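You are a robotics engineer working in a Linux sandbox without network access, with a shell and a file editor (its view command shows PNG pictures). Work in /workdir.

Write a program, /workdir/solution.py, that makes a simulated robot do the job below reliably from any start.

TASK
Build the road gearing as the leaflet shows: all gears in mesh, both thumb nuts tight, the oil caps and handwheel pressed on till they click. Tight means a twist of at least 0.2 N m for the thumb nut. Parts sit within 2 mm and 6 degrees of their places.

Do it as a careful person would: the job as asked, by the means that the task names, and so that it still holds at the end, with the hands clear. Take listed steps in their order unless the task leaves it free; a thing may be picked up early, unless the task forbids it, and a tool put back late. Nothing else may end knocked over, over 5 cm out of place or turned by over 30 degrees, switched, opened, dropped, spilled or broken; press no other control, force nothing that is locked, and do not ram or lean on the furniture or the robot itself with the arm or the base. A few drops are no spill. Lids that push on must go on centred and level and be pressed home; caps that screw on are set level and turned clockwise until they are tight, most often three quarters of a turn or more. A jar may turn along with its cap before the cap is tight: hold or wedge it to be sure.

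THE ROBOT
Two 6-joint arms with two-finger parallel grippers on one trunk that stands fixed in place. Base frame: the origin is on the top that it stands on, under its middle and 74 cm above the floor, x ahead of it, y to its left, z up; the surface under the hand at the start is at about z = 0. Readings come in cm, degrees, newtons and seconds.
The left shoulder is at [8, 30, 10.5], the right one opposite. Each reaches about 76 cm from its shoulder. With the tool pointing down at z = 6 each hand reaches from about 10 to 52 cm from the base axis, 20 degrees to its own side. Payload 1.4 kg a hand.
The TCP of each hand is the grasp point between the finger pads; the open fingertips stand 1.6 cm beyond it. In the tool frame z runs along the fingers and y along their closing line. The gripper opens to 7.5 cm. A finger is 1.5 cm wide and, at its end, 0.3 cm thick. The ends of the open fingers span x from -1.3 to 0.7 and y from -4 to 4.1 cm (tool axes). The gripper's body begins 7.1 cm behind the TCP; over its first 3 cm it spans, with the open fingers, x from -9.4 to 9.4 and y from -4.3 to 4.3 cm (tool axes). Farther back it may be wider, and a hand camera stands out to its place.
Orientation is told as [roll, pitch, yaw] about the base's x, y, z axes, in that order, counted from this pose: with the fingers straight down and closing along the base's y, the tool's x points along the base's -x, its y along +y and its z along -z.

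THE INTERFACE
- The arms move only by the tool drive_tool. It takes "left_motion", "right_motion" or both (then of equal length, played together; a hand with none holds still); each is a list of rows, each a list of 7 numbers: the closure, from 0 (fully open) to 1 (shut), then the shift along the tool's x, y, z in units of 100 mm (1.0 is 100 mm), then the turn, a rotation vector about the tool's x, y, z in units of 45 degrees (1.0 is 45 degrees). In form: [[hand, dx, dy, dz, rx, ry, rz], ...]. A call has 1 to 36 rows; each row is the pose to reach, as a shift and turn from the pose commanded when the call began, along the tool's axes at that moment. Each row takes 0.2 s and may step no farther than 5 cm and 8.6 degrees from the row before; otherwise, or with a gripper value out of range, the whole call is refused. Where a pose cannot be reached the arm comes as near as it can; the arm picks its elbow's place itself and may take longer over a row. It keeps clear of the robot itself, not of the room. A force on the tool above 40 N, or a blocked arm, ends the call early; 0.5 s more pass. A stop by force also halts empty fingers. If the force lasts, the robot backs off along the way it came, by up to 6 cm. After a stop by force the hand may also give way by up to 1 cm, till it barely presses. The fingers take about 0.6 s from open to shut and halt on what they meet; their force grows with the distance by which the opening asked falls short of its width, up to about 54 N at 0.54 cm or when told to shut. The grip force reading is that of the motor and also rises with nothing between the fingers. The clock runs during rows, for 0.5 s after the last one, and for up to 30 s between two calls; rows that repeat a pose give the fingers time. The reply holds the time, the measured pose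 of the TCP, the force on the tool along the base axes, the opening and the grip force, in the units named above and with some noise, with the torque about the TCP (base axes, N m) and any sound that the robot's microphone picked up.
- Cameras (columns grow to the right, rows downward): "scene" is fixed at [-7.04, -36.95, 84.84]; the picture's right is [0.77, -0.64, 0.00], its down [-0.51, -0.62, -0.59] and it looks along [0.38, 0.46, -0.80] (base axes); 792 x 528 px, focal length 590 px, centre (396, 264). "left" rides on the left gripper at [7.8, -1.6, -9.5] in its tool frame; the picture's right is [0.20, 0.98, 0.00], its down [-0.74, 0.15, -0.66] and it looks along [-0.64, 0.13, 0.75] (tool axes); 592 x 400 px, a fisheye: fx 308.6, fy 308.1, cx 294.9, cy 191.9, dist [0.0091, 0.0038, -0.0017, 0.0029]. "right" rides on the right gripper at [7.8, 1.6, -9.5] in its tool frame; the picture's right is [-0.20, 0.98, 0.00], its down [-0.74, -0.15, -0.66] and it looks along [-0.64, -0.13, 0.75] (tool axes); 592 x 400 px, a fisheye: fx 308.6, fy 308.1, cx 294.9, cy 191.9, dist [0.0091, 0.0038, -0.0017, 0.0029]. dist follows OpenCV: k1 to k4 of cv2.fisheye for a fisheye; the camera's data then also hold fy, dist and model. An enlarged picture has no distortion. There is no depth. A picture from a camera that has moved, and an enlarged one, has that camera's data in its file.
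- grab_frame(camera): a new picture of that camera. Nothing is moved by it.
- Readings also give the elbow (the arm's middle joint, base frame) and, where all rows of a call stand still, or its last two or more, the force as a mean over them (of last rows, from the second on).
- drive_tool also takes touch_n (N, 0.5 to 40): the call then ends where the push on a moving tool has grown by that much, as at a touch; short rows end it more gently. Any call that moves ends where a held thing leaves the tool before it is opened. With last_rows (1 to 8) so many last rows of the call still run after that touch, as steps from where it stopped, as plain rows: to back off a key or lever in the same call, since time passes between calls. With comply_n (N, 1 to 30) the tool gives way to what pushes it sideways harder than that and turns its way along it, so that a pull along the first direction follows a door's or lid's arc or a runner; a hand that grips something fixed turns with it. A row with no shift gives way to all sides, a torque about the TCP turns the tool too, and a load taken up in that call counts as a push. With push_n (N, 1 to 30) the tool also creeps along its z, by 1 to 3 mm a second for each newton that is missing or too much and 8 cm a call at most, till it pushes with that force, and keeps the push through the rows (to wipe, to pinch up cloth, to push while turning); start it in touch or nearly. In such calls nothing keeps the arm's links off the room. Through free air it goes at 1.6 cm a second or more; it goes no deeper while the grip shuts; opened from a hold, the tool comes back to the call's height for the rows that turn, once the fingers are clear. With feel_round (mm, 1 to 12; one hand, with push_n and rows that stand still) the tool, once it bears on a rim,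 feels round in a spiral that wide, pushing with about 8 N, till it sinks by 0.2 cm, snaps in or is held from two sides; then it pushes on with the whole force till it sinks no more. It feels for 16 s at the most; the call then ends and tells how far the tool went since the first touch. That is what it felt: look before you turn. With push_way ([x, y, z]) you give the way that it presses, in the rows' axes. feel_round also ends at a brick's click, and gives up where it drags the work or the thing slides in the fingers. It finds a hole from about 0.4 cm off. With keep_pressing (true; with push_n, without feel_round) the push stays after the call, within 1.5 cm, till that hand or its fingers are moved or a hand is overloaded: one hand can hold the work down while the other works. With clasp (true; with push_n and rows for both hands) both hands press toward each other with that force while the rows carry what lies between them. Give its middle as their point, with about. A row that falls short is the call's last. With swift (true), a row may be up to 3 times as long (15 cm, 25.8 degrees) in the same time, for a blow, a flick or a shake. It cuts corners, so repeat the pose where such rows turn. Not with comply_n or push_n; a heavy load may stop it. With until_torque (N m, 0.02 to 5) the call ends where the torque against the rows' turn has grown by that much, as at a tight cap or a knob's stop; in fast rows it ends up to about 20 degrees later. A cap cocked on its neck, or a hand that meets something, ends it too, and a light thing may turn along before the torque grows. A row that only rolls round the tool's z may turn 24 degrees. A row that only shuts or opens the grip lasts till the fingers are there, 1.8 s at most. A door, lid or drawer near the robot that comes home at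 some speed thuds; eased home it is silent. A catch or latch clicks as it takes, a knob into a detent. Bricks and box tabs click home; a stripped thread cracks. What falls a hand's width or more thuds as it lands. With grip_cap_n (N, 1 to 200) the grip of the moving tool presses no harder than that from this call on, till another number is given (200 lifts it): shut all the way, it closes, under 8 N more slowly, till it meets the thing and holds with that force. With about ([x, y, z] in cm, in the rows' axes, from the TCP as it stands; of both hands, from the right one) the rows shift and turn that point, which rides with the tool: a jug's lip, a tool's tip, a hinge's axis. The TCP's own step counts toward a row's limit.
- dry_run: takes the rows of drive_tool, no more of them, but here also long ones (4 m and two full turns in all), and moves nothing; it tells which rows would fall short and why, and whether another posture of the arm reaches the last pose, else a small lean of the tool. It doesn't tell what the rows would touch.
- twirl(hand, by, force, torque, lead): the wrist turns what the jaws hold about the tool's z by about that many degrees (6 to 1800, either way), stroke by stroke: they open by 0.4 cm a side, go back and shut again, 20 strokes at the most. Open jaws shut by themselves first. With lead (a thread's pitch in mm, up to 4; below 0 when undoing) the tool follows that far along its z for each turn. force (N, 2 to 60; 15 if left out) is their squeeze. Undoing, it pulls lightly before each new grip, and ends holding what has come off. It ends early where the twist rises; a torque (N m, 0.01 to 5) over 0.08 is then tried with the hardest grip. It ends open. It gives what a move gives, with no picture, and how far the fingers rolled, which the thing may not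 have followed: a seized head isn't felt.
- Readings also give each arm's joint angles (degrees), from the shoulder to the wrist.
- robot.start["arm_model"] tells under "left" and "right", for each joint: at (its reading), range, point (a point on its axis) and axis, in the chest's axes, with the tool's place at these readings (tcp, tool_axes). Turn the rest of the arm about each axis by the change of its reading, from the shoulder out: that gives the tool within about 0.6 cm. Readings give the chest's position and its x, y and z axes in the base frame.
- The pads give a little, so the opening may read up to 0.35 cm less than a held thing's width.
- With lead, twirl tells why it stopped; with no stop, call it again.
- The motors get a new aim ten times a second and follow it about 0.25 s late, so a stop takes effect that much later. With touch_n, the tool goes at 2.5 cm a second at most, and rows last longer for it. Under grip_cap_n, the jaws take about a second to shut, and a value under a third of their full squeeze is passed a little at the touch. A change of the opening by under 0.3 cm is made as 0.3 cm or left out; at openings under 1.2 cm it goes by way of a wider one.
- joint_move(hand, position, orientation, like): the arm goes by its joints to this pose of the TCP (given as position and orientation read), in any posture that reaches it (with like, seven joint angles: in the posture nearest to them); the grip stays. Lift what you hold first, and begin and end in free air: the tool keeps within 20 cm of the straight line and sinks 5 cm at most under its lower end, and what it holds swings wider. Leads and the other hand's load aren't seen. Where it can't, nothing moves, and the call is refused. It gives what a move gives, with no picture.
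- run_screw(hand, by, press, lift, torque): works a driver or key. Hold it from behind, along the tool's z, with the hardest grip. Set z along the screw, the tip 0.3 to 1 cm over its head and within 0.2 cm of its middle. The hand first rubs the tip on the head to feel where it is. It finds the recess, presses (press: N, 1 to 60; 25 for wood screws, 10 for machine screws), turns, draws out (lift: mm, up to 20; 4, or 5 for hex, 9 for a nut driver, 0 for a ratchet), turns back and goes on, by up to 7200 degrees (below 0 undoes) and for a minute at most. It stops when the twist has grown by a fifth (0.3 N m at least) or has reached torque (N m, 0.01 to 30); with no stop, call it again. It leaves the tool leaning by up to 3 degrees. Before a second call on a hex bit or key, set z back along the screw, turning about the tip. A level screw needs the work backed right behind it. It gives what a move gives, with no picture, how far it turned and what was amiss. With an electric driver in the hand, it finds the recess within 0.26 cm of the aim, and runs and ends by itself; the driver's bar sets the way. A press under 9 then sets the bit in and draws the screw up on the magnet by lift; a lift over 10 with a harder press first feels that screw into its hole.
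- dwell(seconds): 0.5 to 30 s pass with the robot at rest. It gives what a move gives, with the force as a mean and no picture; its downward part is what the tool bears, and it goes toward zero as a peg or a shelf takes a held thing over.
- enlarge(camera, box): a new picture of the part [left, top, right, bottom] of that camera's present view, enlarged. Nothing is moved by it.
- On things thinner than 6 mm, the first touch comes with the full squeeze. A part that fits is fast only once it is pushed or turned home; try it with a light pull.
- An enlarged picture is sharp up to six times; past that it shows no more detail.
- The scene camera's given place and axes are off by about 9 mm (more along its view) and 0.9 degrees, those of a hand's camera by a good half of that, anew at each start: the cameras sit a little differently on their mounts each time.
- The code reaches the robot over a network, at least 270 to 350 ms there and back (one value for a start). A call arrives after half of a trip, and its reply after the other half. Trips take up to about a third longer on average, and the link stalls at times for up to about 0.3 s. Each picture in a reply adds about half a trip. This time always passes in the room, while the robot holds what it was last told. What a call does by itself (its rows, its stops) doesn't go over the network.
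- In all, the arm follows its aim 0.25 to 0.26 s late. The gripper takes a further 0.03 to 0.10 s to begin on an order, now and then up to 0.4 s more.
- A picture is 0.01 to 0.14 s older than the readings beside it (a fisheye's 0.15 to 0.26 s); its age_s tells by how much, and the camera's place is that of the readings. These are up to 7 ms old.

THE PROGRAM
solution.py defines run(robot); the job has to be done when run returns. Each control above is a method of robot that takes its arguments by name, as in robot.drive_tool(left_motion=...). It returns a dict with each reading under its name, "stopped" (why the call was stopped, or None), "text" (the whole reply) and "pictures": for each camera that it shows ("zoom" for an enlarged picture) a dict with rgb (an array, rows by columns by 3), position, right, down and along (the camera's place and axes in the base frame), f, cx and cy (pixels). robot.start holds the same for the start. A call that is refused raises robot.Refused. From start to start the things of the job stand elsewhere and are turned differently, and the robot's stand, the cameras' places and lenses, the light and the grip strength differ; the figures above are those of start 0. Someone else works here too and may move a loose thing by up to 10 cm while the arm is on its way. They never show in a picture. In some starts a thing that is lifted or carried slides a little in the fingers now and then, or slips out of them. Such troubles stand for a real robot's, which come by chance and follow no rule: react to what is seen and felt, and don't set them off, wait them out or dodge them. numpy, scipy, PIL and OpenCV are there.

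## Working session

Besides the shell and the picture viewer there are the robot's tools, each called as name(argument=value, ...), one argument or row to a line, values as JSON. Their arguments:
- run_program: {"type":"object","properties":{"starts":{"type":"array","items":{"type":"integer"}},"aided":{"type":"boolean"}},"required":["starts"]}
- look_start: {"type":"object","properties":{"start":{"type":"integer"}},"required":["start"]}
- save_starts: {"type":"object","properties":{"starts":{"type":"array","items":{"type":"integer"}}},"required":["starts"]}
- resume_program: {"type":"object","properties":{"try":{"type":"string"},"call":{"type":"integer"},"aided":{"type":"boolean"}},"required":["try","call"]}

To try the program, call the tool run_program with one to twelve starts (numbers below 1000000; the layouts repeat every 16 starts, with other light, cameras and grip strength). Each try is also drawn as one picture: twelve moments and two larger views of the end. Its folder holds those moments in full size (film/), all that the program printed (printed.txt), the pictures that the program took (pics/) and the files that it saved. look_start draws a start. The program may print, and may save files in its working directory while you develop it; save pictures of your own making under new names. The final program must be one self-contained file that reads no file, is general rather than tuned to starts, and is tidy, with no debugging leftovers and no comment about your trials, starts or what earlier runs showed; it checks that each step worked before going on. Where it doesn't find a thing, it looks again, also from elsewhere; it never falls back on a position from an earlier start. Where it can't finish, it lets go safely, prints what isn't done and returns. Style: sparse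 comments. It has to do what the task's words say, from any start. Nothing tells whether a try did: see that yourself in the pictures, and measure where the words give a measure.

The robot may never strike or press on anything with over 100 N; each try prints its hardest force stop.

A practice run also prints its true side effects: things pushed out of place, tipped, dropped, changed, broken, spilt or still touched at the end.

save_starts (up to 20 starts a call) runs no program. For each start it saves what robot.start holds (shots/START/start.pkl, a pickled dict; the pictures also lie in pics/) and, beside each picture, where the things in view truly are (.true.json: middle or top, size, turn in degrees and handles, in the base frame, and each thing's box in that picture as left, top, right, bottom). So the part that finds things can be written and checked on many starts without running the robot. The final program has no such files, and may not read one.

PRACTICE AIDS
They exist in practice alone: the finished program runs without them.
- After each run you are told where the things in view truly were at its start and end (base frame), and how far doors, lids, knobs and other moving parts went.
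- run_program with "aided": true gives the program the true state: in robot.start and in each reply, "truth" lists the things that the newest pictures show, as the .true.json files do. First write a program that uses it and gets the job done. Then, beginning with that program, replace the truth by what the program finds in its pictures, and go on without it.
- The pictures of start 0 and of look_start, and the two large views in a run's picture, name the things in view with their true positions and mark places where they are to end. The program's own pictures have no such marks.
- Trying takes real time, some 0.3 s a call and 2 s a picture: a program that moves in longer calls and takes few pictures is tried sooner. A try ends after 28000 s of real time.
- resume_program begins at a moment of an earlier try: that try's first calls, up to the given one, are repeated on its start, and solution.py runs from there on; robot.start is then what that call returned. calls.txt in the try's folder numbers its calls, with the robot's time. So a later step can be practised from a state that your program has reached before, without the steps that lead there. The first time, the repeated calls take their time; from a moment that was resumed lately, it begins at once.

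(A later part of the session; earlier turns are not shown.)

```bash
cd /workdir && cat exp/m3.py exp/devlib.py exp/mock.py exp/t0.py exp/t1.py dev.py tools.py mk py show
```

```text
def state(arm, tag, y, point=None):
    P = (arm.T @ arm.hold)[:3, 3] if point is None else apply(arm.T, point)
    log('  ', tag, 'at', P - [0, y, 0], 'F', arm.get('contact_force'), 'M', arm.get('moment'), 'gap', arm.gap, (arm.reply['stopped'] or '')[:90], 't', arm.reply['t'])

def sight2(job, arm):
    view = arm.picture(); br = next(p for p in job.parts if p.kind is BRIDGE)
    view.T = start = arm.forward(view.q) @ arm.mount()
    fit = refine(view, br.T, start, 2 * arm.camera_doubt(view.q), outline_of(BRIDGE, view, job.blocker(arm, view, br)), [8, 5, 3, 2, 1.5], noise=0.7)
    view.T = br.T @ inv(fit.T) @ start
    arm.fix = inv(arm.forward(view.q)) @ view.T @ inv(arm.mount())
    log('  sight2', fit.support, fit.count, arm.fix[:3, 3], rotvec(arm.fix[:3, :3]) / DEG); fit.T = br.T; note('sight', arm, view, BRIDGE, fit)

def bring(job, seat, part, lo=-99, hi=99):
    g = grasps_of(part.kind); pitch = np.arctan2(-g.G[:, 0, 2], -g.G[:, 2, 2]) / DEG
    g.cost[(pitch < lo) | (pitch > hi)] = np.inf
    plan = job.plan(part, seat.T, seat.entry - seat.z + 1.5, seat)
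    if not plan: log('no plan', seat.kind.name, part.centre); return None, None
    arm, kind = plan.arm, seat.kind
    log('MOUNT', kind.name, seat.y, arm.name, 'cost', plan.cost, 'G', plan.G[:3, 3], 'pitch', np.arctan2(-plan.G[0, 2], -plan.G[2, 2]) / DEG, 't', job.robot.t)
    job.fetch(plan)
    up = seat.entry - seat.z
    job.go(arm, arm.inverse(shifted(plan.place, (up + 1.5) * EZ)))
    sight2(job, arm); job.study_hold(arm)
    T = job.aimed(arm, seat.T, plan.place)
    arm.settle(shifted(T, (up + 0.5) * EZ), arm.hold[:3, 3]); state(arm, 'hover', seat.y)
    return plan, T

def inspect(job, arm, part, y):
    sight2(job, arm)
    fit = job.look_at(arm, part, [0.2, 0.2, 0.8, 0.1, 0.1, 0], [0.1, 0.1, 0.5, 0.1, 0.1, 0.001]); part.T = fit.T
    log('  placed', fit.T[:3, 3] - [0, y, 0], 'axis', fit.T[:3, 2] / DEG, fit.score)

def leave(job, plan, seat):
    arm, part = plan.arm, plan.part
    part.T = pose(p=[0, seat.y, (arm.T @ arm.hold)[2, 3]]); part.seat = seat
    arm.grip(plan.width + 0.9); arm.load = None
    arm.move(shifted(arm.T, hover_lift(part.kind, part.T, arm.T, 2.5) * EZ), free=False); inspect(job, arm, part, seat.y)

def lean(arm, q, point, forces, **k):
    return arm.drive([arm.root @ joints_to_pose(q + arm.strain(q, point, -f * EZ)) for f in forces], **k)

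def put(job, seat, part, lo=-99, hi=99):
    plan, T = bring(job, seat, part, lo, hi)
    if not plan: return
    arm = plan.arm; up = seat.entry - seat.z
    for dz in (0, -0.3) if part.kind is CAP else (0, -0.5, -1.0):
        arm.move(shifted(T, (up + dz) * EZ), pace=0.4, free=False, rest=2); state(arm, f'down {dz}', seat.y)
    q = arm.read_joints(arm.command)
    if part.kind is CAP:
        for f in (1, 2, 3):
            lean(arm, q, arm.hold[:3, 3], [f - .5, f, f]); state(arm, f'lean {f}', seat.y)
        lean(arm, q, arm.hold[:3, 3], [2, 1, 0, 0]); state(arm, 'eased', seat.y)
    leave(job, plan, seat); return True

POINT = np.array([0.03, 0, TIP])
def press(job, part, y):
    top = apply(part.T, part.kind.height * EZ); best = None; solid = job.solid(part)
    A = grid(around(24), np.array([-12, -6, 0, 6, 12]) * DEG, np.array([-8, 0, 8]) * DEG)
    Rs = spin(EZ, A[:, 0]) @ spin(EY, A[:, 1]) @ spin(EX, A[:, 2]) @ DOWN
    P = pose(Rs, top - Rs @ POINT)
    for arm in job.arms:
        cost = reach_costs(arm, P, solid, np.full(len(P), 0.5), (0.0, 2.5)); ok = np.flatnonzero(cost < np.inf)
        if not len(ok): continue
        q = arm.inverse(P[ok]); s = arm.strain(q, POINT, -30 * EZ)
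        c = cost[ok] + norm(s) / (8 * DEG) + (norm(A[ok, 1:]) / (8 * DEG)) ** 2 + np.where(arm.slack(q + s) > 3 * DEG, 0, np.inf)
        k = c.argmin()
        if best is None or c[k] < best[0]: best = c[k], arm, P[ok[k]], A[ok[k]], s[k]
    c, arm, T, a, s = best
    log('PRESS', part.kind.name, arm.name, c, a / DEG, 'strain', s / DEG, 'q', arm.inverse(T) / DEG)
    arm.opening = 3.0; job.go(arm, arm.inverse(shifted(T, 2.5 * EZ))); inspect(job, arm, part, y)
    top = apply(part.T, part.kind.height * EZ); T = pose(T[:3, :3], top - T[:3, :3] @ POINT)
    arm.grip(0.5, 60); arm.settle(shifted(T, 0.5 * EZ), POINT); state(arm, 'hover', y, POINT); note('hover', arm, arm.zoom(top, 3))
    arm.move(shifted(T, -0.2 * EZ), pace=0.3, free=False, rest=2); state(arm, 'touch', y, POINT)
    q = arm.read_joints(arm.command)
    for f in range(4, 37, 4):
        st = lean(arm, q, POINT, [f - 3, f - 2, f - 1, f, f, f]); state(arm, f'lean {f}', y, POINT)
        extra = [l for l in arm.reply['text'].split('\n') if not l.startswith(('left_', 'right_', 't:', 'chest'))]
        if extra: log('    ', extra, [k for k in arm.reply if not k.startswith(('left_', 'right_'))])
        if st or 'click' in arm.reply['text'] or norm(apply(arm.T, POINT)[:2] - top[:2]) > 0.7: break
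    note('pressed', arm, arm.zoom(top, 3))
    lean(arm, q, POINT, list(np.linspace(f, 0, 8)) + [0]); state(arm, 'eased', y, POINT)
    arm.move(shifted(T, 2.5 * EZ), free=False); arm.grip(4); inspect(job, arm, part, y)

def face(job, part):
    best = None; rng = np.random.default_rng(0); solid = job.solid()
    for _ in range(1500):
        arm = job.arms[int(part.centre[1] < 0)]
        R = (spin(EZ, rng.uniform(-np.pi, np.pi)) @ rot(rng.normal(size=3) * [0.4, 0.4, 0]) @ DOWN)
        T = pose(R, part.centre - R @ [-3, 0, 9]); q = arm.inverse(T); eye = (T @ arm.mount())[:3, 3]
        if arm.slack(q) < 4 * DEG or room(arm, q[None], solid, 7.5)[0] < 1.5 or self_room(arm, q[None])[0] < 3: continue
        c = -unit(eye - part.centre)[2]
        if best is None or c < best[0]: best = c, q
    arm.opening = 7.5; job.go(arm, best[1]); fits = []
    for k in range(2):
        part.T = turned(part.T, part.centre, EZ, np.pi)
        fits.append(job.look_at(arm, part, [1, 1, 0.2, 0, 0, 0.2], [1, 1, 0.12, 0.01, 0.01, 0.2]))
    part.T = max(fits, key=lambda f: f.score).T

def nut(job, seat):
    part = next(p for p in job.parts if p.kind is NUT)
    plan, T = bring(job, seat, part); arm = plan.arm
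    for dz in (0, -0.6):
        arm.move(shifted(T, (seat.entry - seat.z + dz) * EZ), pace=0.4, free=False, rest=2); state(arm, f'down {dz}', seat.y)
    z = (arm.T @ arm.hold)[2, 3]; solid = job.solid(part)
    def at(a, z): return pose(spin(EZ, a), [0, seat.y, z]) @ inv(pose(p=seat.T[:3, 3])) @ T
    A = np.arange(-180, 181, 5) * DEG; P = np.array([at(a, z) for a in A])
    ok = reach_costs(arm, P, solid, np.full(len(P), 3.6), (0.0,)) < np.inf
    lo = hi = 36
    while lo > 0 and ok[lo - 1]: lo -= 1
    while hi < 72 and ok[hi + 1]: hi += 1
    log('  range', A[lo] / DEG, A[hi] / DEG); a = 0; total = 0
    def arc(a, b, z): return [at(s, z) for s in np.linspace(a, b, int(abs(b - a) / (2 * DEG)) + 2)]
    for k in range(14):
        st = arm.trace(arc(a, A[lo], z - 0.15), pace=2, free=False, until_torque=0.15, rest=2)
        b = wrap(heading((arm.T @ inv(at(a, z)))[:3, 0]) + 2) - 2; total += b; a += b
        z = (arm.T @ arm.hold)[2, 3]; state(arm, f'stroke {k} total {total / DEG:.0f}', seat.y)
        arm.grip(3.6); arm.load = None; part.T = pose(p=[0, seat.y, z])
        fit = job.look_at(arm, part, [0.1, 0.1, 0.4, 0, 0, 0], [0.1, 0.1, 0.5, 0.03, 0.03, 0.001], 3); log('     seen', fit.T[:3, 3] - [0, seat.y, 0], fit.T[:3, 2] / DEG)
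        z = fit.T[2, 3]
        arm.trace(arc(a, A[hi], z), pace=2); a = A[hi]
        arm.grip(0, 200 if st else 30); arm.load = part
        if st: break
    for k in range(8):
        st = arm.trace(arc(a, a - 4 * DEG, z), pace=0.3, free=False, rest=3); a -= 4 * DEG
        state(arm, f'tighten {k} turn {heading((arm.T @ inv(at(a, z)))[:3, 0]) / DEG:.1f} grip {arm.get("finger_force")}', seat.y)
    arm.trace(arc(a, a + 4 * DEG, z), pace=0.3, free=False, rest=3); state(arm, 'back', seat.y)
    leave(job, plan, seat)

def run(robot):
    robot = Counted(robot); LIMIT[0] = 2400
    try:
        job = restore(robot, '/workdir/runs/012_start3/state_11.pkl')
        for a in job.arms: a.reply = robot.start; job.park(a)
        y0 = -job.arms[0].station[1, 3]
        for t in robot.grab_frame(camera='scene')['truth']:
            k = KINDS_BY_NAME.get(t['name']); c = np.add(t['centre'], [-25.5, -y0, 0])
            if k in (WHEEL, CAP) and not any(p.kind is k and norm(p.centre - c) < 1 for p in job.parts):
                job.parts.append(Part(k, pose(spin(EZ, t['yaw'] * DEG) @ spin(EY, t['tilt'] * DEG), c) @ pose(p=-k.middle)))
        todo0 = [(Seat(WHEEL, BUSH_Y[0], 8.7, 10.2), next(p for p in job.parts if p.kind is WHEEL))]
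        seat, part = todo0[0]
        if put(job, seat, part): press(job, part, seat.y)
        seats = [Seat(CAP, y, 8.68, 9.28) for y in BUSH_Y[1:]]
        for part in [p for p in job.parts if p.kind is CAP]:
            try:
                face(job, part)
                for seat in seats:
                    if put(job, seat, part, 40, 70): seats.remove(seat); press(job, part, seat.y); break
            except Trouble as e: log('trouble', e)
        nut(job, Seat(NUT, STUD_Y[1], 8.6, STUD_TOP))
        job.park(job.arms[0]); job.park(job.arms[1])
    except Exception: log(traceback.format_exc())
    save()
import pickle, time, os, traceback, signal, threading
BORN, LAST, LIMIT = time.time(), [time.time()], [1500]
class Overdue(BaseException): pass
def watchdog(*a):
    if time.time() - LAST[0] > 240 or time.time() - BORN > LIMIT[0]:
        log('WATCHDOG', ''.join(traceback.format_stack(a[1])[-8:])); save(); os._exit(3)
def guard():
    try: signal.signal(signal.SIGALRM, watchdog); signal.setitimer(signal.ITIMER_REAL, 10, 10)
    except ValueError:
        import sys; me = threading.get_ident()
        def loop():
            while True: time.sleep(10); watchdog(0, sys._current_frames()[me])
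        threading.Thread(target=loop, daemon=True).start()
LOG = []
NOW = [None]
def log(*a):
    with open('log.txt', 'a') as f: print(*[np.round(x, 2).tolist() if isinstance(x, (np.ndarray, float, np.floating)) else x for x in a], file=f)
def keep(tag, arm, v, **k):
    LOG.append(dict(tag=tag, h=arm.name, rgb=cv2.imencode('.jpg', v.img.astype(np.uint8), [1, 97, cv2.IMWRITE_JPEG_SAMPLING_FACTOR, cv2.IMWRITE_JPEG_SAMPLING_FACTOR_444])[1], f=v.f, c=v.c, k=v.k, T=v.T, read=v.read, q=getattr(v, 'q', None), gap=arm.gap, tool=arm.T, mount=arm.mount(), lens=arm.lens, hold=arm.hold, load=arm.load and arm.load.kind.name, **k))
def note(tag, arm, v, kind=None, fit=None):
    keep(tag, arm, v, kind=kind and kind.name, fit=fit and fit.T, score=fit and fit.score)
    log('   #%d' % (len(LOG) - 1), tag, kind.name if kind else '', fit.score if fit else '')
def save():
    pickle.dump(LOG, open('log.pkl', 'wb'))
class Counted:
    def __init__(self, robot, n=0): guard(); self.r, self.n, self.start, self.Refused, self.t, self.last = robot, n, robot.start, robot.Refused, 0, None
    def __getattr__(self, name):
        f = getattr(self.r, name)
        def call(**k):
            self.n += 1; LAST[0] = time.time(); out = f(**k); LAST[0] = time.time(); self.t = out.get('t', self.t); self.last = out
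            if 'sound' in out.get('text', '') or 'click' in out.get('text', ''): log('   TEXT', [l for l in out['text'].split('\n') if 'sound' in l or 'click' in l])
            return out
        return call
KINDS_BY_NAME = {k.name: k for k in (AXLE, PINION, SHORT, TALL, DOUBLE, FINAL, PILLAR, NUT, CAP, WHEEL, BRIDGE)}
class Pk(pickle.Pickler):
    def persistent_id(self, o):
        if isinstance(o, Counted): return 'robot'
        if isinstance(o, (Turned, Bridge)): return 'kind:' + o.name
        if isinstance(o, type) and globals().get(o.__name__) is o: return 'cls:' + o.__name__
def checkpoint(job, name):
    for a in job.arms: a.reply = {k: v for k, v in a.reply.items() if k != 'pictures'}
    Pk(open(f'state_{name}.pkl', 'wb')).dump(job); log('CHECKPOINT', name, 'call', job.robot.n, 't', job.robot.t)
def restore(robot, path):
    class Up(pickle.Unpickler):
        def persistent_load(self, p): return robot if p == 'robot' else KINDS_BY_NAME[p[5:]] if p[:5] == 'kind:' else globals()[p[4:]]
    return Up(open(path, 'rb')).load()
# kinematic stand-in for the robot: follows commands exactly, no contacts, blank pictures
import pickle, json, numpy as np, sys, os
from lay import things
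def make(G, s):
    pose,inv,twist,DEG=G['pose'],G['inv'],G['twist'],G['DEG']; Rot=G['Rotation']
    class Mock:
        class Refused(Exception): pass
        def __init__(self):
            self.start=pickle.load(open(f'/workdir/shots/{s}/start.pkl','rb')); self.start['truth']=things(s)
            self.r={k:v for k,v in self.start.items() if k not in('pictures','arm_model')}; self.T={}; self.lens={}; self.width={}
            for h in ('left','right'):
                self.T[h]=pose(Rot.from_euler('xyz',self.r[h+'_orientation'],degrees=True).as_matrix()@G['DOWN'],self.r[h+'_position'])
                self.lens[h]=inv(self.T[h])@G['View'](self.start['pictures'][h]).read
        def reply(self):
            for h,T in self.T.items():
                self.r[h+'_position']=T[:3,3].tolist(); self.r[h+'_orientation']=Rot.from_matrix(T[:3,:3]@G['DOWN']).as_euler('xyz',degrees=True).tolist()
            return dict(self.r,text='',stopped=None)
        def drive_tool(self,**k):
            for h in self.T:
                rows=k.get(h+'_motion')
                if rows:
                    rows=np.array(rows); assert 1<=len(rows)<=36 and np.isfinite(rows).all() and 0<=rows[:,0].min() and rows[:,0].max()<=1
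                    P=np.concatenate([np.eye(4)[None],twist(rows[:,1:]*[10,10,10,45*DEG,45*DEG,45*DEG])]); d=G['untwist'](inv(P[:-1])@P[1:])
                    if G['norm'](d[:,:3]).max()>5 or G['norm'](d[:,3:]).max()>8.6*DEG: raise self.Refused(f'step too long {d}')
                    self.T[h]=self.T[h]@P[-1]; self.r[h+'_finger_gap']=max(7.5*(1-rows[-1,0]),self.width.get(h,0)); self.r['t']+=.2*len(rows)+.9
            return self.reply()
        def dry_run(self,**k): return dict(text='every row is in reach')
        def grab_frame(self,camera):
            p=dict(self.start['pictures'][camera]); self.r['t']+=.5
            if camera!='scene':
                C=self.T[camera]@self.lens[camera]; p.update(position=C[:3,3],right=C[:3,0],down=C[:3,1],along=C[:3,2])
            return dict(self.reply(),pictures={camera:p})
        def enlarge(self,camera,box):
            r=self.grab_frame(camera); r['pictures']={'zoom':r['pictures'][camera]}; return r
    return Mock()
import sys,os; from mock import make
os.makedirs('/tmp/mk',exist_ok=True); os.chdir('/tmp/mk')
G=globals(); exec(compile(open('/workdir/solution.py').read(),'/workdir/solution.py','exec'),G)
for s in map(int,sys.argv[1:]):
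    open('log.txt','w').close(); run(make(G,s)); os.system("cat log.txt")
import sys,os; from mock import make
os.makedirs('/tmp/mk',exist_ok=True); os.chdir('/tmp/mk')
G={'__name__':'__main__'}; G=globals(); exec(compile(open('/workdir/solution.py').read(),'/workdir/solution.py','exec'),G)
LIMIT[0]=200
def locate(view,kind,T,*a,**k): return Fit(T,None,1,100,.6)
def tooth_phase(*a): return 0,1
Arm.localise=lambda *a:True; Arm.sight_fingers=lambda *a:Fit(0,0,1,1); Arm.calibrate=lambda *a:None
def note(*a): pass
def checkpoint(*a): pass
_f=Hands.fetch
def fetch(self,plan): self.robot.r.width[plan.arm.name]=plan.width-.1; _f(self,plan); self.robot.r.width[plan.arm.name]=0
Hands.fetch=fetch
for s in map(int,sys.argv[1:]):
    open('log.txt','w').close(); t=time.time(); run(make(G,s)); print('== start',s,round(time.time()-t)); os.system("grep -E -A12 'Traceback|WATCHDOG' log.txt; grep -E 'MOUNT|RELAY' log.txt")
import glob as _g, pickle, time
for _f in sorted(_g.glob('/workdir/src/[0-9]*.py')): exec(compile(open(_f).read(),_f,'exec'))
from tools import *
np.set_printoptions(precision=2, suppress=True, linewidth=170)
def read_pose(r,h):
    a=np.radians(r[h+'_orientation']); return pose(spin(EZ,a[2])@spin(EY,a[1])@spin(EX,a[0])@DOWN,r[h+'_position'])
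def overlay(v, items, z=1):
    im=np.ascontiguousarray(np.clip(v.img,0,255).astype(np.uint8))
    if z!=1: im=cv2.resize(im,None,fx=z,fy=z,interpolation=cv2.INTER_CUBIC)
    for k,X in enumerate(items):
        col=[(0,255,255),(255,0,255),(0,255,0),(255,255,0)][k%4]
        for u in v.project(X):
            if abs(u).max()<5000: cv2.circle(im,tuple(int(x) for x in ((u+.5)*z-.5)*8),7,col,-1,cv2.LINE_AA,3)
    return im
def view_of(d):
    v=View.__new__(View); v.img=(d['rgb'] if d['rgb'].ndim==3 else cv2.imdecode(d['rgb'],1)).astype(np.float32); v.h,v.w=v.img.shape[:2]; v.f,v.c,v.k,v.T,v.read,v.q=d['f'],d['c'],d['k'],d['T'],d['read'],d['q']
    v.hidden=np.zeros((v.h,v.w),np.uint8); v.tensors={}; v.d=d
    return v

KINDS_BY_NAME = {k.name: k for k in (AXLE, PINION, SHORT, TALL, DOUBLE, FINAL, PILLAR, NUT, CAP, WHEEL, BRIDGE)}
def log(*a): print(*[np.round(x, 2).tolist() if isinstance(x, (np.ndarray, float, np.floating)) else x for x in a])
def note(*a): pass
def show(run, ids, name='a', cols=4, size=440):
    L=load(run); ims=[]
    for i in ids:
        d=L[i]; v=view_of(d); items=[]
        if d.get('fit') is not None: items=[apply(d['fit'],outline_of(KINDS_BY_NAME[d['kind']],v)(d['fit']).X)]
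        im=overlay(v,items); ims.append(cv2.resize(im,(size,int(size*v.h/v.w)),interpolation=cv2.INTER_AREA))
    sheet(ims,cols,name,None,[f"{i} {L[i]['tag']} {L[i].get('score') or 0:.2f}" for i in ids])
import pickle, cv2, numpy as np, glob
def load(run):
    d = glob.glob(f'/workdir/runs/{run:03d}_*')[0] if isinstance(run,int) else run
    return pickle.load(open(d+'/log.pkl','rb'))
def sheet(ims, cols, name, size=None, labels=None):
    if size: ims=[cv2.resize(i,size,interpolation=cv2.INTER_AREA) for i in ims]
    h=max(i.shape[0] for i in ims); w=max(i.shape[1] for i in ims)
    rows=(len(ims)+cols-1)//cols
    out=np.zeros((rows*h,cols*w,3),np.uint8)
    for k,i in enumerate(ims):
        y,x=k//cols*h,k%cols*w
        out[y:y+i.shape[0],x:x+i.shape[1]]=i
        if labels is not None: cv2.putText(out,str(labels[k]),(x+4,y+16),0,.5,(255,255,0),1,cv2.LINE_AA)
    cv2.imwrite(f'/workdir/v/{name}.png',out[...,::-1])
#!/bin/bash
cd /workdir; cat src/[0-9]*.py exp/devlib.py "$@" > solution.py; python3 -m py_compile solution.py
#!/bin/bash
cd /workdir; PYTHONPATH=$PYTHONPATH:/workdir:/workdir/exp OMP_NUM_THREADS=1 OPENBLAS_NUM_THREADS=1 python3 "$@"
#!/bin/bash
# ./show RUNDIR "1 2 3" [cols] [size]
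cd /workdir; ./py -c "
from dev import *
show('/workdir/runs/$1',[int(x) for x in '$2'.split()],'a',${3:-4},${4:-440})"
```

```bash
cd /workdir && cat exp/m1.py | head -110; ls runs; sed -n 1,200p runs/014_start3/log.txt | cut -c1-220
```

```text
def setup(robot):
    job = Hands(robot); L, R = job.arms
    y0 = max(t['centre'][1] for t in robot.start['truth'] if t['name'] == 'pillar') + 21.95
    for A in (L, R):
        A.station = pose(p=[-25.5, -y0, 0])
    leaf = Solid([slab([0, 0, 0], [1, 21, 16])]).at(pose(spin(EY, 35 * DEG), [24.5, 0.6, 0]) @ pose(p=[0.8, 0, 15]))
    job.fixtures = TABLE + BED + leaf + Solid([slab([10, -25.4, 1], [12, 6.6, 1]), slab([11, 0, 0.6], [0.8, 11, 0.6]), slab([11, 10.3, 0.6], [1.7, 0.7, 0.6]), slab([11, -10.3, 0.6], [1.7, 0.7, 0.6]),
        drum(5.8, 0, 9, -25.5, -y0), slab([10, 75 - y0, 7], [40, 20, 7]), slab([10, -75 - y0, 7], [40, 20, 7])] + [drum(4.5, 0, 12, -19.5, s * 30 - y0) for s in (1, -1)])
    for A in (L, R):
        A.travel([A.inverse(tool_pose([6.5, (30 if A is L else -30) - y0, 14], 0, -5 * DEG)), job.home(A)])
    r = robot.grab_frame(camera='scene'); seen = []
    for t in robot.start['truth'] + r['truth']:
        k = KINDS_BY_NAME[t['name']]; c = np.add(t['centre'], [-25.5, -y0, 0])
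        if any(n == k.name and norm(c - d) < 0.7 for n, d in seen): continue
        seen.append((k.name, c))
        if k is BRIDGE: T = pose(spin(EZ, (t['yaw'] + 90) * DEG), [c[0], c[1], t['foot_top_z'][0]])
        elif t['tilt'] > 20: T = pose(spin(EZ, t['yaw'] * DEG) @ spin(EY, t['tilt'] * DEG), c) @ pose(p=-k.middle)
        else: T = pose(p=[c[0], c[1], t['foot_top_z'][0]])
        job.parts.append(Part(k, T))
    log([(p.kind.name, p.centre.round(1).tolist()) for p in job.parts])
    rng = np.random.default_rng(2)
    for A in (L, R):
        views = []; solid = job.solid()
        for _ in range(3000):
            if len(views) == 7: break
            T = tool_pose([rng.uniform(-13, 8), rng.uniform(-22, 22), rng.uniform(13.5, 20)], rng.uniform(-np.pi, np.pi), rng.uniform(-35, 35) * DEG)
            q = A.inverse(T)
            if A.slack(q) < 3 * DEG or room(A, q[None], solid, 7.5)[0] < 2.5 or self_room(A, q[None])[0] < 4: continue
            v = A.first; v.T = T @ A.mount()
            uv = v.project(grid([-4, 4], [-14, 0, 14], [2.3]))
            if not (v.inside(uv, 15) & (uv[:, 1] < 230)).sum() >= 5: continue
            job.park(job.other(A))
            stops = find_route(A, q, solid + arm_solid(job.other(A)), 3.0)
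            if stops is None: continue
            A.travel(stops); views.append(job.sight(A))
        assert len(views) == 7; log('fingers', A.sight_fingers(views).support); A.calibrate()
    job.seats = [Seat(PINION, BUSH_Y[0], 2.05, 3.6)] + [Seat(AXLE, y, 2.0, 3.6) for y in BUSH_Y[1:]]
    job.seats += [Seat(SHORT, BUSH_Y[2], 3.6, 8.5), Seat(TALL, BUSH_Y[3], 3.6, 8.5), Seat(DOUBLE, BUSH_Y[1], 3.6, 8.5), Seat(DOUBLE, BUSH_Y[2], 4.6, 8.5), Seat(FINAL, BUSH_Y[3], 5.6, 8.5)]
    job.seats += [Seat(PILLAR, y, 2.6, STUD_TOP) for y in STUD_Y] + [Seat(BRIDGE, 0, 7.8, 10.15)]
    job.phase = 0
    return job

def spots(job, part):
    P = grid(np.arange(-20, 22, 3.), np.arange(-24, 25, 3.), [1.0]); s = Solid(job.solid(part).slabs[1:])
    free = s.distance(P, 9) - part.kind.radius
    P = P[free > 3]; return P[np.argsort(norm(P[:, :2] - [0, 0]) - free[free > 3].clip(0, 5))] * [1, 1, 0]

def mount(job, seat):
    for attempt in range(3):
        loose = [p for p in job.parts if p.kind is seat.kind and p.seat is None]
        t0 = time.time()
        plans = [p for p in (job.plan(p, seat.T, seat.entry - seat.z + 1.5, seat) for p in loose) if p]
        if not plans:
            part = loose[0]
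            for c in spots(job, part)[:25]:
                first = job.plan(part, pose(p=c), 3.0)
                if first:
                    job.parts.remove(part); second = job.plan(Part(part.kind, pose(p=c)), seat.T, seat.entry - seat.z + 1.5); job.parts.append(part)
                    if second: break
            else: raise Trouble('no plan')
            log('RELAY', part.kind.name, first.arm.name, c, round(time.time() - t0, 1))
            job.fetch(first); arm = first.arm
            job.go(arm, arm.inverse(shifted(first.place, 3 * EZ))); job.sight(arm); job.study_hold(arm)
            T = job.aimed(arm, pose(p=c), first.place); arm.settle(shifted(T, EZ), PAD, 0.2)
            log('  down', arm.move(shifted(T, -0.1 * EZ), pace=0.4, touch_n=5, free=False)); part.T = arm.T @ arm.hold
            arm.grip(first.width + 1); arm.load = None; arm.move(shifted(arm.T, hover_lift(part.kind, part.T, arm.T, 3) * EZ)); part.T = pose(p=[*part.T[:2, 3], 0])
            continue
        plan = min(plans, key=lambda p: p.cost); arm, part, kind = plan.arm, plan.part, seat.kind
        log('MOUNT', kind.name, seat.y, arm.name, 'cost', plan.cost, 'G', plan.G[:3, 3], 'pitch', np.arctan2(-plan.G[0, 2], -plan.G[2, 2]) / DEG, 'plan s', round(time.time() - t0, 1), 't', job.robot.t)
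        job.fetch(plan)
        up = seat.entry - seat.z
        job.go(arm, arm.inverse(shifted(plan.place, (up + 1.5) * EZ)))
        mate = None
        if kind.wheels and kind is not PINION: mate = (12 * (-np.pi / 2 - job.phase) - np.pi) / 28 + np.pi / 2
        offsets = [(0, 0), (0, 0), (.15, 0), (-.15, 0), (0, .15), (0, -.15)]
        for k, off in enumerate(offsets):
            job.sight(arm); job.study_hold(arm)
            T = shifted(job.aimed(arm, seat.T, plan.place, mate), [*off, 0])
            arm.settle(shifted(T, (up + 0.5) * EZ), arm.hold[:3, 3])
            log('  at', (arm.T @ arm.hold)[:3, 3] - seat.T[:3, 3])
            stopped = arm.move(shifted(T, (up - 0.5) * EZ), shifted(T, -0.25 * EZ), pace=0.5, touch_n=7, free=False, rest=2)
            foot = (arm.T @ arm.hold)[:3, 3] - seat.T[:3, 3]
            log('  insert', stopped, 'foot', foot, 'up', up, 'F', arm.get('contact_force'), 'M', arm.get('moment'), 'gap', arm.gap)
            if foot[2] < 0.45: break
            v = job.sight(arm); z = arm.zoom((arm.T @ arm.hold)[:3, 3], kind.radius + 2.5)
            if z: note('stuck', arm, z)
            arm.move(shifted(T, (up + 0.8) * EZ), free=False)
        else: raise Trouble('does not go in')
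        arm.grip(plan.width + 0.9); arm.load = None; part.T = pose((arm.T @ arm.hold)[:3, :3], seat.T[:3, 3]); part.T[:3, :3] = aligning(part.T[:3, 2], EZ) @ part.T[:3, :3]; part.seat = seat; seat.part = part
        arm.move(shifted(arm.T, hover_lift(kind, seat.T, arm.T, up + 1.5) * EZ), free=False)
        arm.grip(FULL_GAP); job.sight(arm)
        fit = job.look_at(arm, part, [0.2, 0.2, 0.6, 0, 0, 0], [0.05, 0.05, 0.5, 0.02, 0.02, 0.001])
        log('  placed', fit.T[:3, 3] - seat.T[:3, 3], 'axis', fit.T[:3, 2] / DEG, fit.score)
        if kind is PINION: job.phase = heading(fit.T[:3, 0])
        if kind is DOUBLE:
            v = arm.zoom(part.centre, 4); ph, sc = tooth_phase(v, fit.T, kind, kind.wheels[1], job.blocker(arm, v, part)); job.phase = heading(fit.T[:3, 0]) + ph; log('  phase', ph / DEG, sc)
        return

def run(robot):
    robot = Counted(robot)
    try:
        job = setup(robot); checkpoint(job, 'setup')
        for k, seat in enumerate(job.seats):
            mount(job, seat); checkpoint(job, k)
        job.park(job.arms[0]); job.park(job.arms[1])
    except Exception: log(traceback.format_exc())
    save()
002_start0
003_start0
004_start0
005_start0
006_start0
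007_start0
007_start4
007_start5
007_start7
008_start0
008_start3
008_start8
009_start0
009_start2
009_start4
009_start9
010_start0
010_start5
011_start13
011_start2
011_start3
011_start7
012_start13
012_start2
012_start3
012_start7
013_start3
014_start3
015_start0
015_start1
015_start2
015_start3
015_start4
015_start5
015_start6
015_start7
016_start0
016_start1
016_start10
016_start11
016_start14
016_start15
016_start2
016_start3
016_start4
016_start5
016_start6
016_start7
MOUNT handwheel 8.14 right cost 1.38 G [-0.39, 0.0, 2.42] pitch -24.0 t 498.3
   #0 look handwheel 0.63
  descent None miss [-0.03, 0.05, 0.16] F [0.4, -0.5, 1.0]
  gap 4.65 of 4.8 force 26.7 [-3.0, -1.2, 0.7]
  lift None 4.65 [0.5, -0.1, -1.9]
  sight2 0.64 105 [0.13, -0.01, -0.04] [0.07, 0.31, -0.39]
   #1 sight bearing bridge 0.0
   #2 hold handwheel 0.61
  hold change [0.08, 0.01, 0.06] foot [0.08, 0.01, 0.06] tilt [-0.01, -0.05, 0.0] score 0.61
   hover at [0.06, -0.01, 10.63] F [0.2, 0.6, -0.4] M [-0.01, -0.04, -0.02] gap 4.65  t 520.4
   down 0 at [0.08, -0.02, 9.96] F [0.9, 1.8, -0.1] M [-0.01, 0.03, 0.04] gap 4.65  t 522.0
   down -0.5 at [0.06, -0.01, 9.49] F [1.3, 0.7, 0.0] M [0.01, -0.04, 0.03] gap 4.65  t 523.6
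   down -1.0 at [0.06, 0.02, 9.45] F [0.1, 2.0, 2.1] M [-0.04, 0.04, 0.0] gap 4.65  t 525.3
  sight2 0.61 69 [0.05, 0.14, -0.09] [-0.11, 0.28, -0.5]
   #3 sight bearing bridge 0.0
   #4 look handwheel 0.62
  placed [-0.07, 0.01, 9.42] axis [0.03, -0.35, 57.29] 0.62
PRESS handwheel left 1.57 [330.0, -6.0, 0.0] strain [0.0, 4.43, 5.05, -2.96, 0.23, -0.0] q [-33.38, -6.62, 108.5, 69.9, 1.31, 4.38]
  sight2 0.66 233 [0.01, 0.02, -0.11] [0.2, -0.2, -0.09]
   #5 sight bearing bridge 0.0
   #6 look handwheel 0.62
  placed [-0.0, 0.04, 9.3] axis [0.08, 0.19, 57.3] 0.62
   hover at [-0.05, 0.08, 11.58] F [1.3, -0.4, 0.5] M [-0.04, 0.02, 0.01] gap 0.43  t 545.2
   #7 hover  
   touch at [-0.05, 0.12, 11.14] F [0.4, -0.5, 2.1] M [0.06, 0.0, -0.01] gap 0.43  t 547.9
   lean 4 at [-0.08, 0.08, 11.09] F [0.5, 0.1, 5.5] M [0.0, 0.06, 0.04] gap 0.43  t 550.0
     ["left joints allow a turn about the tool's z of: [130.0, -120.0]"] ['stopped', 'text', 't', "left joints allow a turn about the tool's z of", 'chest position', 'chest axes', 'truth', 'pictures']
   lean 8 at [-0.06, 0.14, 11.06] F [0.6, 0.2, 9.7] M [0.05, 0.09, 0.02] gap 0.43  t 552.0
     ["left joints allow a turn about the tool's z of: [130.0, -120.0]"] ['stopped', 'text', 't', "left joints allow a turn about the tool's z of", 'chest position', 'chest axes', 'truth', 'pictures']
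   lean 12 at [-0.1, 0.16, 10.99] F [0.0, -0.1, 11.6] M [0.05, 0.06, 0.01] gap 0.43  t 554.0
     ["left joints allow a turn about the tool's z of: [130.0, -120.0]"] ['stopped', 'text', 't', "left joints allow a turn about the tool's z of", 'chest position', 'chest axes', 'truth', 'pictures']
   lean 16 at [-0.07, 0.12, 10.88] F [-0.6, 0.3, 15.8] M [0.07, 0.1, -0.02] gap 0.43  t 556.0
     ["left joints allow a turn about the tool's z of: [130.0, -120.0]", 'heard: snap'] ['stopped', 'text', 't', "left joints allow a turn about the tool's z of", 'chest position', 'chest axes', 'heard', 'truth', 'pictur
   lean 20 at [-0.11, 0.08, 10.85] F [-0.2, -0.3, 19.7] M [0.04, 0.15, -0.02] gap 0.43  t 558.1
     ["left joints allow a turn about the tool's z of: [130.0, -120.0]"] ['stopped', 'text', 't', "left joints allow a turn about the tool's z of", 'chest position', 'chest axes', 'truth', 'pictures']
   lean 24 at [-0.11, 0.1, 10.83] F [1.2, 0.7, 23.4] M [0.09, 0.15, -0.02] gap 0.43  t 560.1
     ["left joints allow a turn about the tool's z of: [130.0, -120.0]"] ['stopped', 'text', 't', "left joints allow a turn about the tool's z of", 'chest position', 'chest axes', 'truth', 'pictures']
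   lean 28 at [-0.18, 0.12, 10.61] F [-0.3, 0.3, 25.0] M [0.08, 0.12, -0.05] gap 0.43  t 562.1
     ["left joints allow a turn about the tool's z of: [130.0, -120.0]"] ['stopped', 'text', 't', "left joints allow a turn about the tool's z of", 'chest position', 'chest axes', 'truth', 'pictures']
   lean 32 at [-0.26, 0.16, 10.47] F [-0.5, -0.4, 28.4] M [0.0, 0.13, -0.02] gap 0.43  t 564.2
     ["left joints allow a turn about the tool's z of: [130.0, -120.0]"] ['stopped', 'text', 't', "left joints allow a turn about the tool's z of", 'chest position', 'chest axes', 'truth', 'pictures']
   lean 36 at [-0.25, 0.2, 10.44] F [0.0, -1.2, 31.7] M [0.05, 0.15, 0.01] gap 0.43  t 566.2
     ["left joints allow a turn about the tool's z of: [130.0, -120.0]"] ['stopped', 'text', 't', "left joints allow a turn about the tool's z of", 'chest position', 'chest axes', 'truth', 'pictures']
   #8 pressed  
   eased at [-0.04, 0.1, 11.04] F [-1.1, 0.1, 0.9] M [-0.04, -0.01, 0.01] gap 0.43  t 569.3
  sight2 0.68 241 [-0.02, -0.0, -0.09] [0.2, -0.21, -0.14]
   #9 sight bearing bridge 0.0
   #10 look handwheel 0.6
  placed [0.0, 0.01, 9.17] axis [-0.01, 0.11, 57.3] 0.6
   #11 look oil cap 0.54
   #12 look oil cap 0.34
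no plan oil cap [20.9, -11.92, 0.53]
no plan oil cap [20.9, -11.92, 0.53]
no plan oil cap [20.9, -11.92, 0.53]
   #13 look oil cap 0.56
   #14 look oil cap 0.23
MOUNT oil cap 3.04 right cost 6.91 G [1.16, 0.0, 2.07] pitch 54.0 t 591.3
   #15 look oil cap 0.6
  descent None miss [-0.04, 0.1, 0.11] F [1.0, 0.1, -0.3]
  gap 1.58 of 1.7 force 26.9 [-0.4, 0.7, 0.7]
  lift None 1.58 [0.1, -0.5, -0.9]
  sight2 0.58 88 [-0.09, -0.02, -0.24] [-0.16, -0.29, 0.08]
   #16 sight bearing bridge 0.0
   #17 hold oil cap 0.65
  hold change [-0.23, -0.01, 0.32] foot [-0.3, 0.0, 0.21] tilt [-0.29, -6.99, -0.43] score 0.65
   hover at [0.14, -0.09, 9.71] F [-3.9, -1.5, -1.3] M [-0.01, 0.01, -0.05] gap 1.55  t 615.2
   down 0 at [-0.04, 0.1, 9.4] F [0.8, -1.1, -0.4] M [0.04, 0.01, 0.02] gap 1.55  t 617.5
   down -0.3 at [0.09, 0.05, 9.09] F [-0.5, -0.2, -0.4] M [-0.02, -0.03, -0.01] gap 1.55  t 619.1
   lean 1 at [0.02, -0.12, 8.68] F [-1.4, -1.2, -0.7] M [-0.03, -0.01, -0.02] gap 1.55  t 620.5
   lean 2 at [0.04, -0.16, 8.49] F [2.0, 2.5, 0.6] M [-0.05, 0.02, 0.0] gap 1.55  t 622.0
   lean 3 at [0.03, -0.14, 8.41] F [0.5, 0.0, 1.8] M [-0.05, -0.03, 0.05] gap 1.55  t 623.4
   eased at [-0.02, -0.14, 8.52] F [-0.2, -0.8, -0.8] M [-0.02, -0.05, 0.0] gap 1.55  t 625.0
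  sight2 0.58 68 [-0.07, 0.07, -0.16] [-0.01, -0.3, 0.17]
   #18 sight bearing bridge 0.0
   #19 look oil cap 0.67
  placed [-0.05, 0.05, 8.65] axis [0.27, -0.09, 57.3] 0.67
PRESS oil cap left 1.55 [315.0, -6.0, 0.0] strain [0.0, 5.1, 5.05, -2.97, -0.15, -0.0] q [-43.31, 0.21, 103.03, 68.52, 0.78, -0.67]
  sight2 0.68 212 [0.06, 0.08, -0.08] [-0.06, -0.18, -0.17]
   #20 sight bearing bridge 0.0
   #21 look oil cap 0.73
  placed [-0.03, 0.05, 8.73] axis [0.15, 0.08, 57.3] 0.73
   hover at [-0.04, 0.03, 11.41] F [0.1, 0.6, 0.9] M [0.0, -0.01, 0.03] gap 0.46  t 642.4
   #22 hover  
   touch at [-0.01, 0.02, 10.82] F [0.6, -1.3, 2.2] M [-0.01, 0.0, 0.03] gap 0.46  t 645.2
   lean 4 at [0.0, 0.04, 10.8] F [-0.9, 0.3, 4.5] M [0.04, 0.02, -0.03] gap 0.46  t 647.2
     ["left joints allow a turn about the tool's z of: [120.0, -120.0]"] ['stopped', 'text', 't', "left joints allow a turn about the tool's z of", 'chest position', 'chest axes', 'truth', 'pictures']
   lean 8 at [0.02, 0.06, 10.75] F [0.7, -0.1, 8.6] M [0.04, 0.0, -0.02] gap 0.46  t 649.2
     ["left joints allow a turn about the tool's z of: [120.0, -120.0]"] ['stopped', 'text', 't', "left joints allow a turn about the tool's z of", 'chest position', 'chest axes', 'truth', 'pictures']
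   lean 12 at [0.01, 0.12, 10.66] F [-0.8, 0.2, 11.5] M [0.04, -0.03, -0.02] gap 0.46  t 651.3
     ["left joints allow a turn about the tool's z of: [120.0, -120.0]"] ['stopped', 'text', 't', "left joints allow a turn about the tool's z of", 'chest position', 'chest axes', 'truth', 'pictures']
   lean 16 at [-0.05, -0.01, 10.58] F [-0.9, 0.9, 14.4] M [0.02, 0.0, -0.01] gap 0.46  t 653.3
     ["left joints allow a turn about the tool's z of: [120.0, -120.0]", 'heard: snap'] ['stopped', 'text', 't', "left joints allow a turn about the tool's z of", 'chest position', 'chest axes', 'heard', 'truth', 'pictur
   lean 20 at [-0.03, 0.02, 10.54] F [-0.4, -0.8, 19.2] M [0.09, 0.01, -0.01] gap 0.46  t 655.3
     ["left joints allow a turn about the tool's z of: [120.0, -120.0]"] ['stopped', 'text', 't', "left joints allow a turn about the tool's z of", 'chest position', 'chest axes', 'truth', 'pictures']
   lean 24 at [-0.03, 0.06, 10.51] F [-0.7, -0.9, 22.9] M [0.08, 0.0, 0.03] gap 0.46  t 657.4
     ["left joints allow a turn about the tool's z of: [120.0, -120.0]"] ['stopped', 'text', 't', "left joints allow a turn about the tool's z of", 'chest position', 'chest axes', 'truth', 'pictures']
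   lean 28 at [-0.15, 0.13, 10.28] F [-0.2, -0.3, 25.8] M [0.04, -0.01, 0.0] gap 0.46  t 659.4
     ["left joints allow a turn about the tool's z of: [120.0, -120.0]"] ['stopped', 'text', 't', "left joints allow a turn about the tool's z of", 'chest position', 'chest axes', 'truth', 'pictures']
   lean 32 at [-0.2, 0.14, 10.07] F [-1.1, 0.6, 27.0] M [0.08, -0.03, 0.0] gap 0.46  t 661.4
     ["left joints allow a turn about the tool's z of: [120.0, -120.0]"] ['stopped', 'text', 't', "left joints allow a turn about the tool's z of", 'chest position', 'chest axes', 'truth', 'pictures']
   lean 36 at [-0.22, 0.11, 10.04] F [-0.1, -0.4, 31.0] M [0.06, 0.03, -0.05] gap 0.46  t 663.5
     ["left joints allow a turn about the tool's z of: [120.0, -120.0]"] ['stopped', 'text', 't', "left joints allow a turn about the tool's z of", 'chest position', 'chest axes', 'truth', 'pictures']
   #23 pressed  
   eased at [0.02, 0.06, 10.72] F [0.5, -0.6, 1.4] M [0.03, 0.01, -0.02] gap 0.46  t 666.6
  sight2 0.65 197 [-0.0, 0.02, 0.03] [0.14, -0.24, -0.08]
   #24 sight bearing bridge 0.0
   #25 look oil cap 0.71
  placed [0.03, -0.05, 8.51] axis [0.24, 0.21, 57.29] 0.71
   #26 look oil cap 0.55
   #27 look oil cap 0.36
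no plan oil cap [21.58, -24.66, 0.88]
no plan oil cap [21.58, -24.66, 0.88]
MOUNT thumb nut -12.66 right cost 0.52 G [-0.19, 0.0, 2.18] pitch -12.0 t 679.8
   #28 look thumb nut 0.71
  descent None miss [-0.03, 0.06, 0.01] F [-0.3, -0.8, 0.7]
  gap 2.67 of 2.72 force 26.5 [-1.8, -0.6, -0.1]
  lift None 2.67 [-0.2, -0.1, -0.6]
  sight2 0.55 148 [-0.03, -0.02, -0.15] [0.09, -0.04, 0.11]
   #29 sight bearing bridge 0.0
   #30 hold thumb nut 0.7
  hold change [-0.01, 0.01, 0.07] foot [-0.01, 0.0, 0.07] tilt [0.15, -0.02, -0.03] score 0.7
   hover at [-0.14, 0.0, 9.94] F [0.5, -0.3, 0.3] M [-0.01, 0.01, 0.02] gap 2.67  t 702.1
   down 0 at [0.04, -0.17, 9.57] F [-0.5, 1.4, 0.2] M [0.0, 0.02, -0.02] gap 2.67  t 704.1
   down -0.6 at [0.13, 0.18, 9.45] F [1.6, 0.5, 5.4] M [-0.07, 0.01, 0.0] gap 2.71  t 706.1
  range -115.0 110.0
   stroke 0 total -115 at [-0.04, 0.02, 9.33] F [0.5, 0.4, 1.5] M [0.04, -0.02, 0.05] gap 2.67  t 712.2
   #31 look thumb nut 0.64
     seen [0.07, -0.18, 9.29] [0.63, -0.0, 57.29]
   stroke 1 total -339 at [-0.03, -0.03, 9.27] F [0.8, -0.2, 0.3] M [-0.08, 0.03, 0.05] gap 2.67  t 735.1
   #32 look thumb nut 0.63
     seen [0.03, -0.17, 9.21] [0.65, 0.05, 57.29]
   stroke 2 total -564 at [-0.05, -0.02, 9.14] F [0.2, -0.2, 1.6] M [-0.14, 0.21, -0.01] gap 2.67  t 757.0
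   #33 look thumb nut 0.63
     seen [0.03, -0.15, 9.11] [0.62, -0.05, 57.29]
   stroke 3 total -789 at [-0.06, -0.0, 9.0] F [-0.3, 0.1, 0.3] M [-0.09, 0.12, 0.03] gap 2.67  t 780.2
   #34 look thumb nut 0.63
     seen [0.04, -0.14, 9.02] [0.59, 0.05, 57.29]
   stroke 4 total -1013 at [-0.02, -0.02, 8.89] F [-0.8, -0.5, 0.2] M [-0.05, 0.05, 0.04] gap 2.67  t 804.1
   #35 look thumb nut 0.63
     seen [0.02, -0.15, 8.97] [0.6, 0.13, 57.29]
   stroke 5 total -1238 at [-0.08, 0.04, 8.9] F [-1.0, -0.7, -0.5] M [0.01, 0.05, 0.04] gap 2.67  t 825.8
   #36 look thumb nut 0.63
     seen [0.05, -0.16, 8.89] [0.55, 0.01, 57.29]
   stroke 6 total -1462 at [-0.05, -0.02, 8.71] F [-0.4, -0.2, 0.1] M [-0.02, -0.02, 0.07] gap 2.67  t 848.8
   #37 look thumb nut 0.62
     seen [0.04, -0.15, 8.81] [0.67, 0.04, 57.29]
   stroke 7 total -1686 at [-0.1, -0.0, 8.68] F [-0.4, -1.3, -0.1] M [0.01, 0.08, 0.06] gap 2.67  t 871.1
   #38 look thumb nut 0.64
     seen [0.05, -0.17, 8.73] [0.62, -0.03, 57.29]
   stroke 8 total -1911 at [-0.03, -0.03, 8.56] F [-0.7, -0.2, 0.8] M [-0.09, 0.07, 0.09] gap 2.67  t 894.4
   #39 look thumb nut 0.63
     seen [0.02, -0.14, 8.69] [0.68, -0.1, 57.29]
   stroke 9 total -2135 at [-0.02, -0.01, 8.57] F [1.3, 0.7, 0.9] M [-0.05, 0.11, 0.05] gap 2.67  t 915.7
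   #40 look thumb nut 0.63
     seen [0.01, -0.14, 8.59] [0.64, 0.03, 57.29]
   stroke 10 total -2178 at [0.11, 0.01, 8.57] F [0.8, -0.1, -1.2] M [-0.08, 0.18, -0.09] gap 2.67 stopped in row 8 (right hand): the torque grew by the amount asked; the commanded pose is  t 931.0
   #41 look thumb nut 0.6
     seen [-0.06, -0.01, 8.54] [0.3, 0.16, 57.29]
   tighten 0 turn 2.3 grip 54.1 at [0.01, 0.05, 8.53] F [-0.2, -0.8, 0.3] M [0.28, -0.06, 0.25] gap 2.64  t 939.6
   tighten 1 turn 2.7 grip 53.9 at [0.05, 0.05, 8.54] F [0.8, -0.7, 1.1] M [0.25, -0.07, 0.37] gap 2.64  t 942.3
   tighten 2 turn 2.7 grip 53.9 at [0.06, 0.07, 8.53] F [0.1, -1.1, -0.1] M [0.33, -0.07, 0.38] gap 2.67  t 944.9
   tighten 3 turn 1.6 grip 54.1 at [0.1, 0.01, 8.52] F [0.6, -0.6, 0.9] M [0.12, -0.02, 0.2] gap 2.67  t 947.5
   tighten 4 turn 2.0 grip 54.6 at [0.05, 0.02, 8.53] F [1.3, 0.6, 0.0] M [-0.11, 0.04, 0.17] gap 2.64  t 950.1
   tighten 5 turn 2.1 grip 53.8 at [0.06, 0.0, 8.53] F [0.7, 0.1, -0.1] M [0.05, -0.01, 0.24] gap 2.64  t 952.8
   tighten 6 turn 2.8 grip 54.0 at [0.08, 0.01, 8.53] F [1.3, 0.5, 0.7] M [-0.02, -0.01, 0.33] gap 2.67  t 955.4
   tighten 7 turn 3.6 grip 54.0 at [0.07, 0.02, 8.53] F [0.5, -2.4, 0.3] M [0.25, -0.17, 0.43] gap 2.67  t 958.0
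   back at [0.06, 0.02, 8.53] F [-1.0, -0.2, 0.6] M [0.12, -0.14, 0.06] gap 2.67  t 960.7
  sight2 0.44 113 [-0.03, -0.06, -0.12] [0.07, -0.06, 0.17]
   #42 sight bearing bridge 0.0
   #43 look thumb nut 0.61
  placed [0.01, -0.11, 8.62] axis [0.06, 0.64, 57.29] 0.61
```

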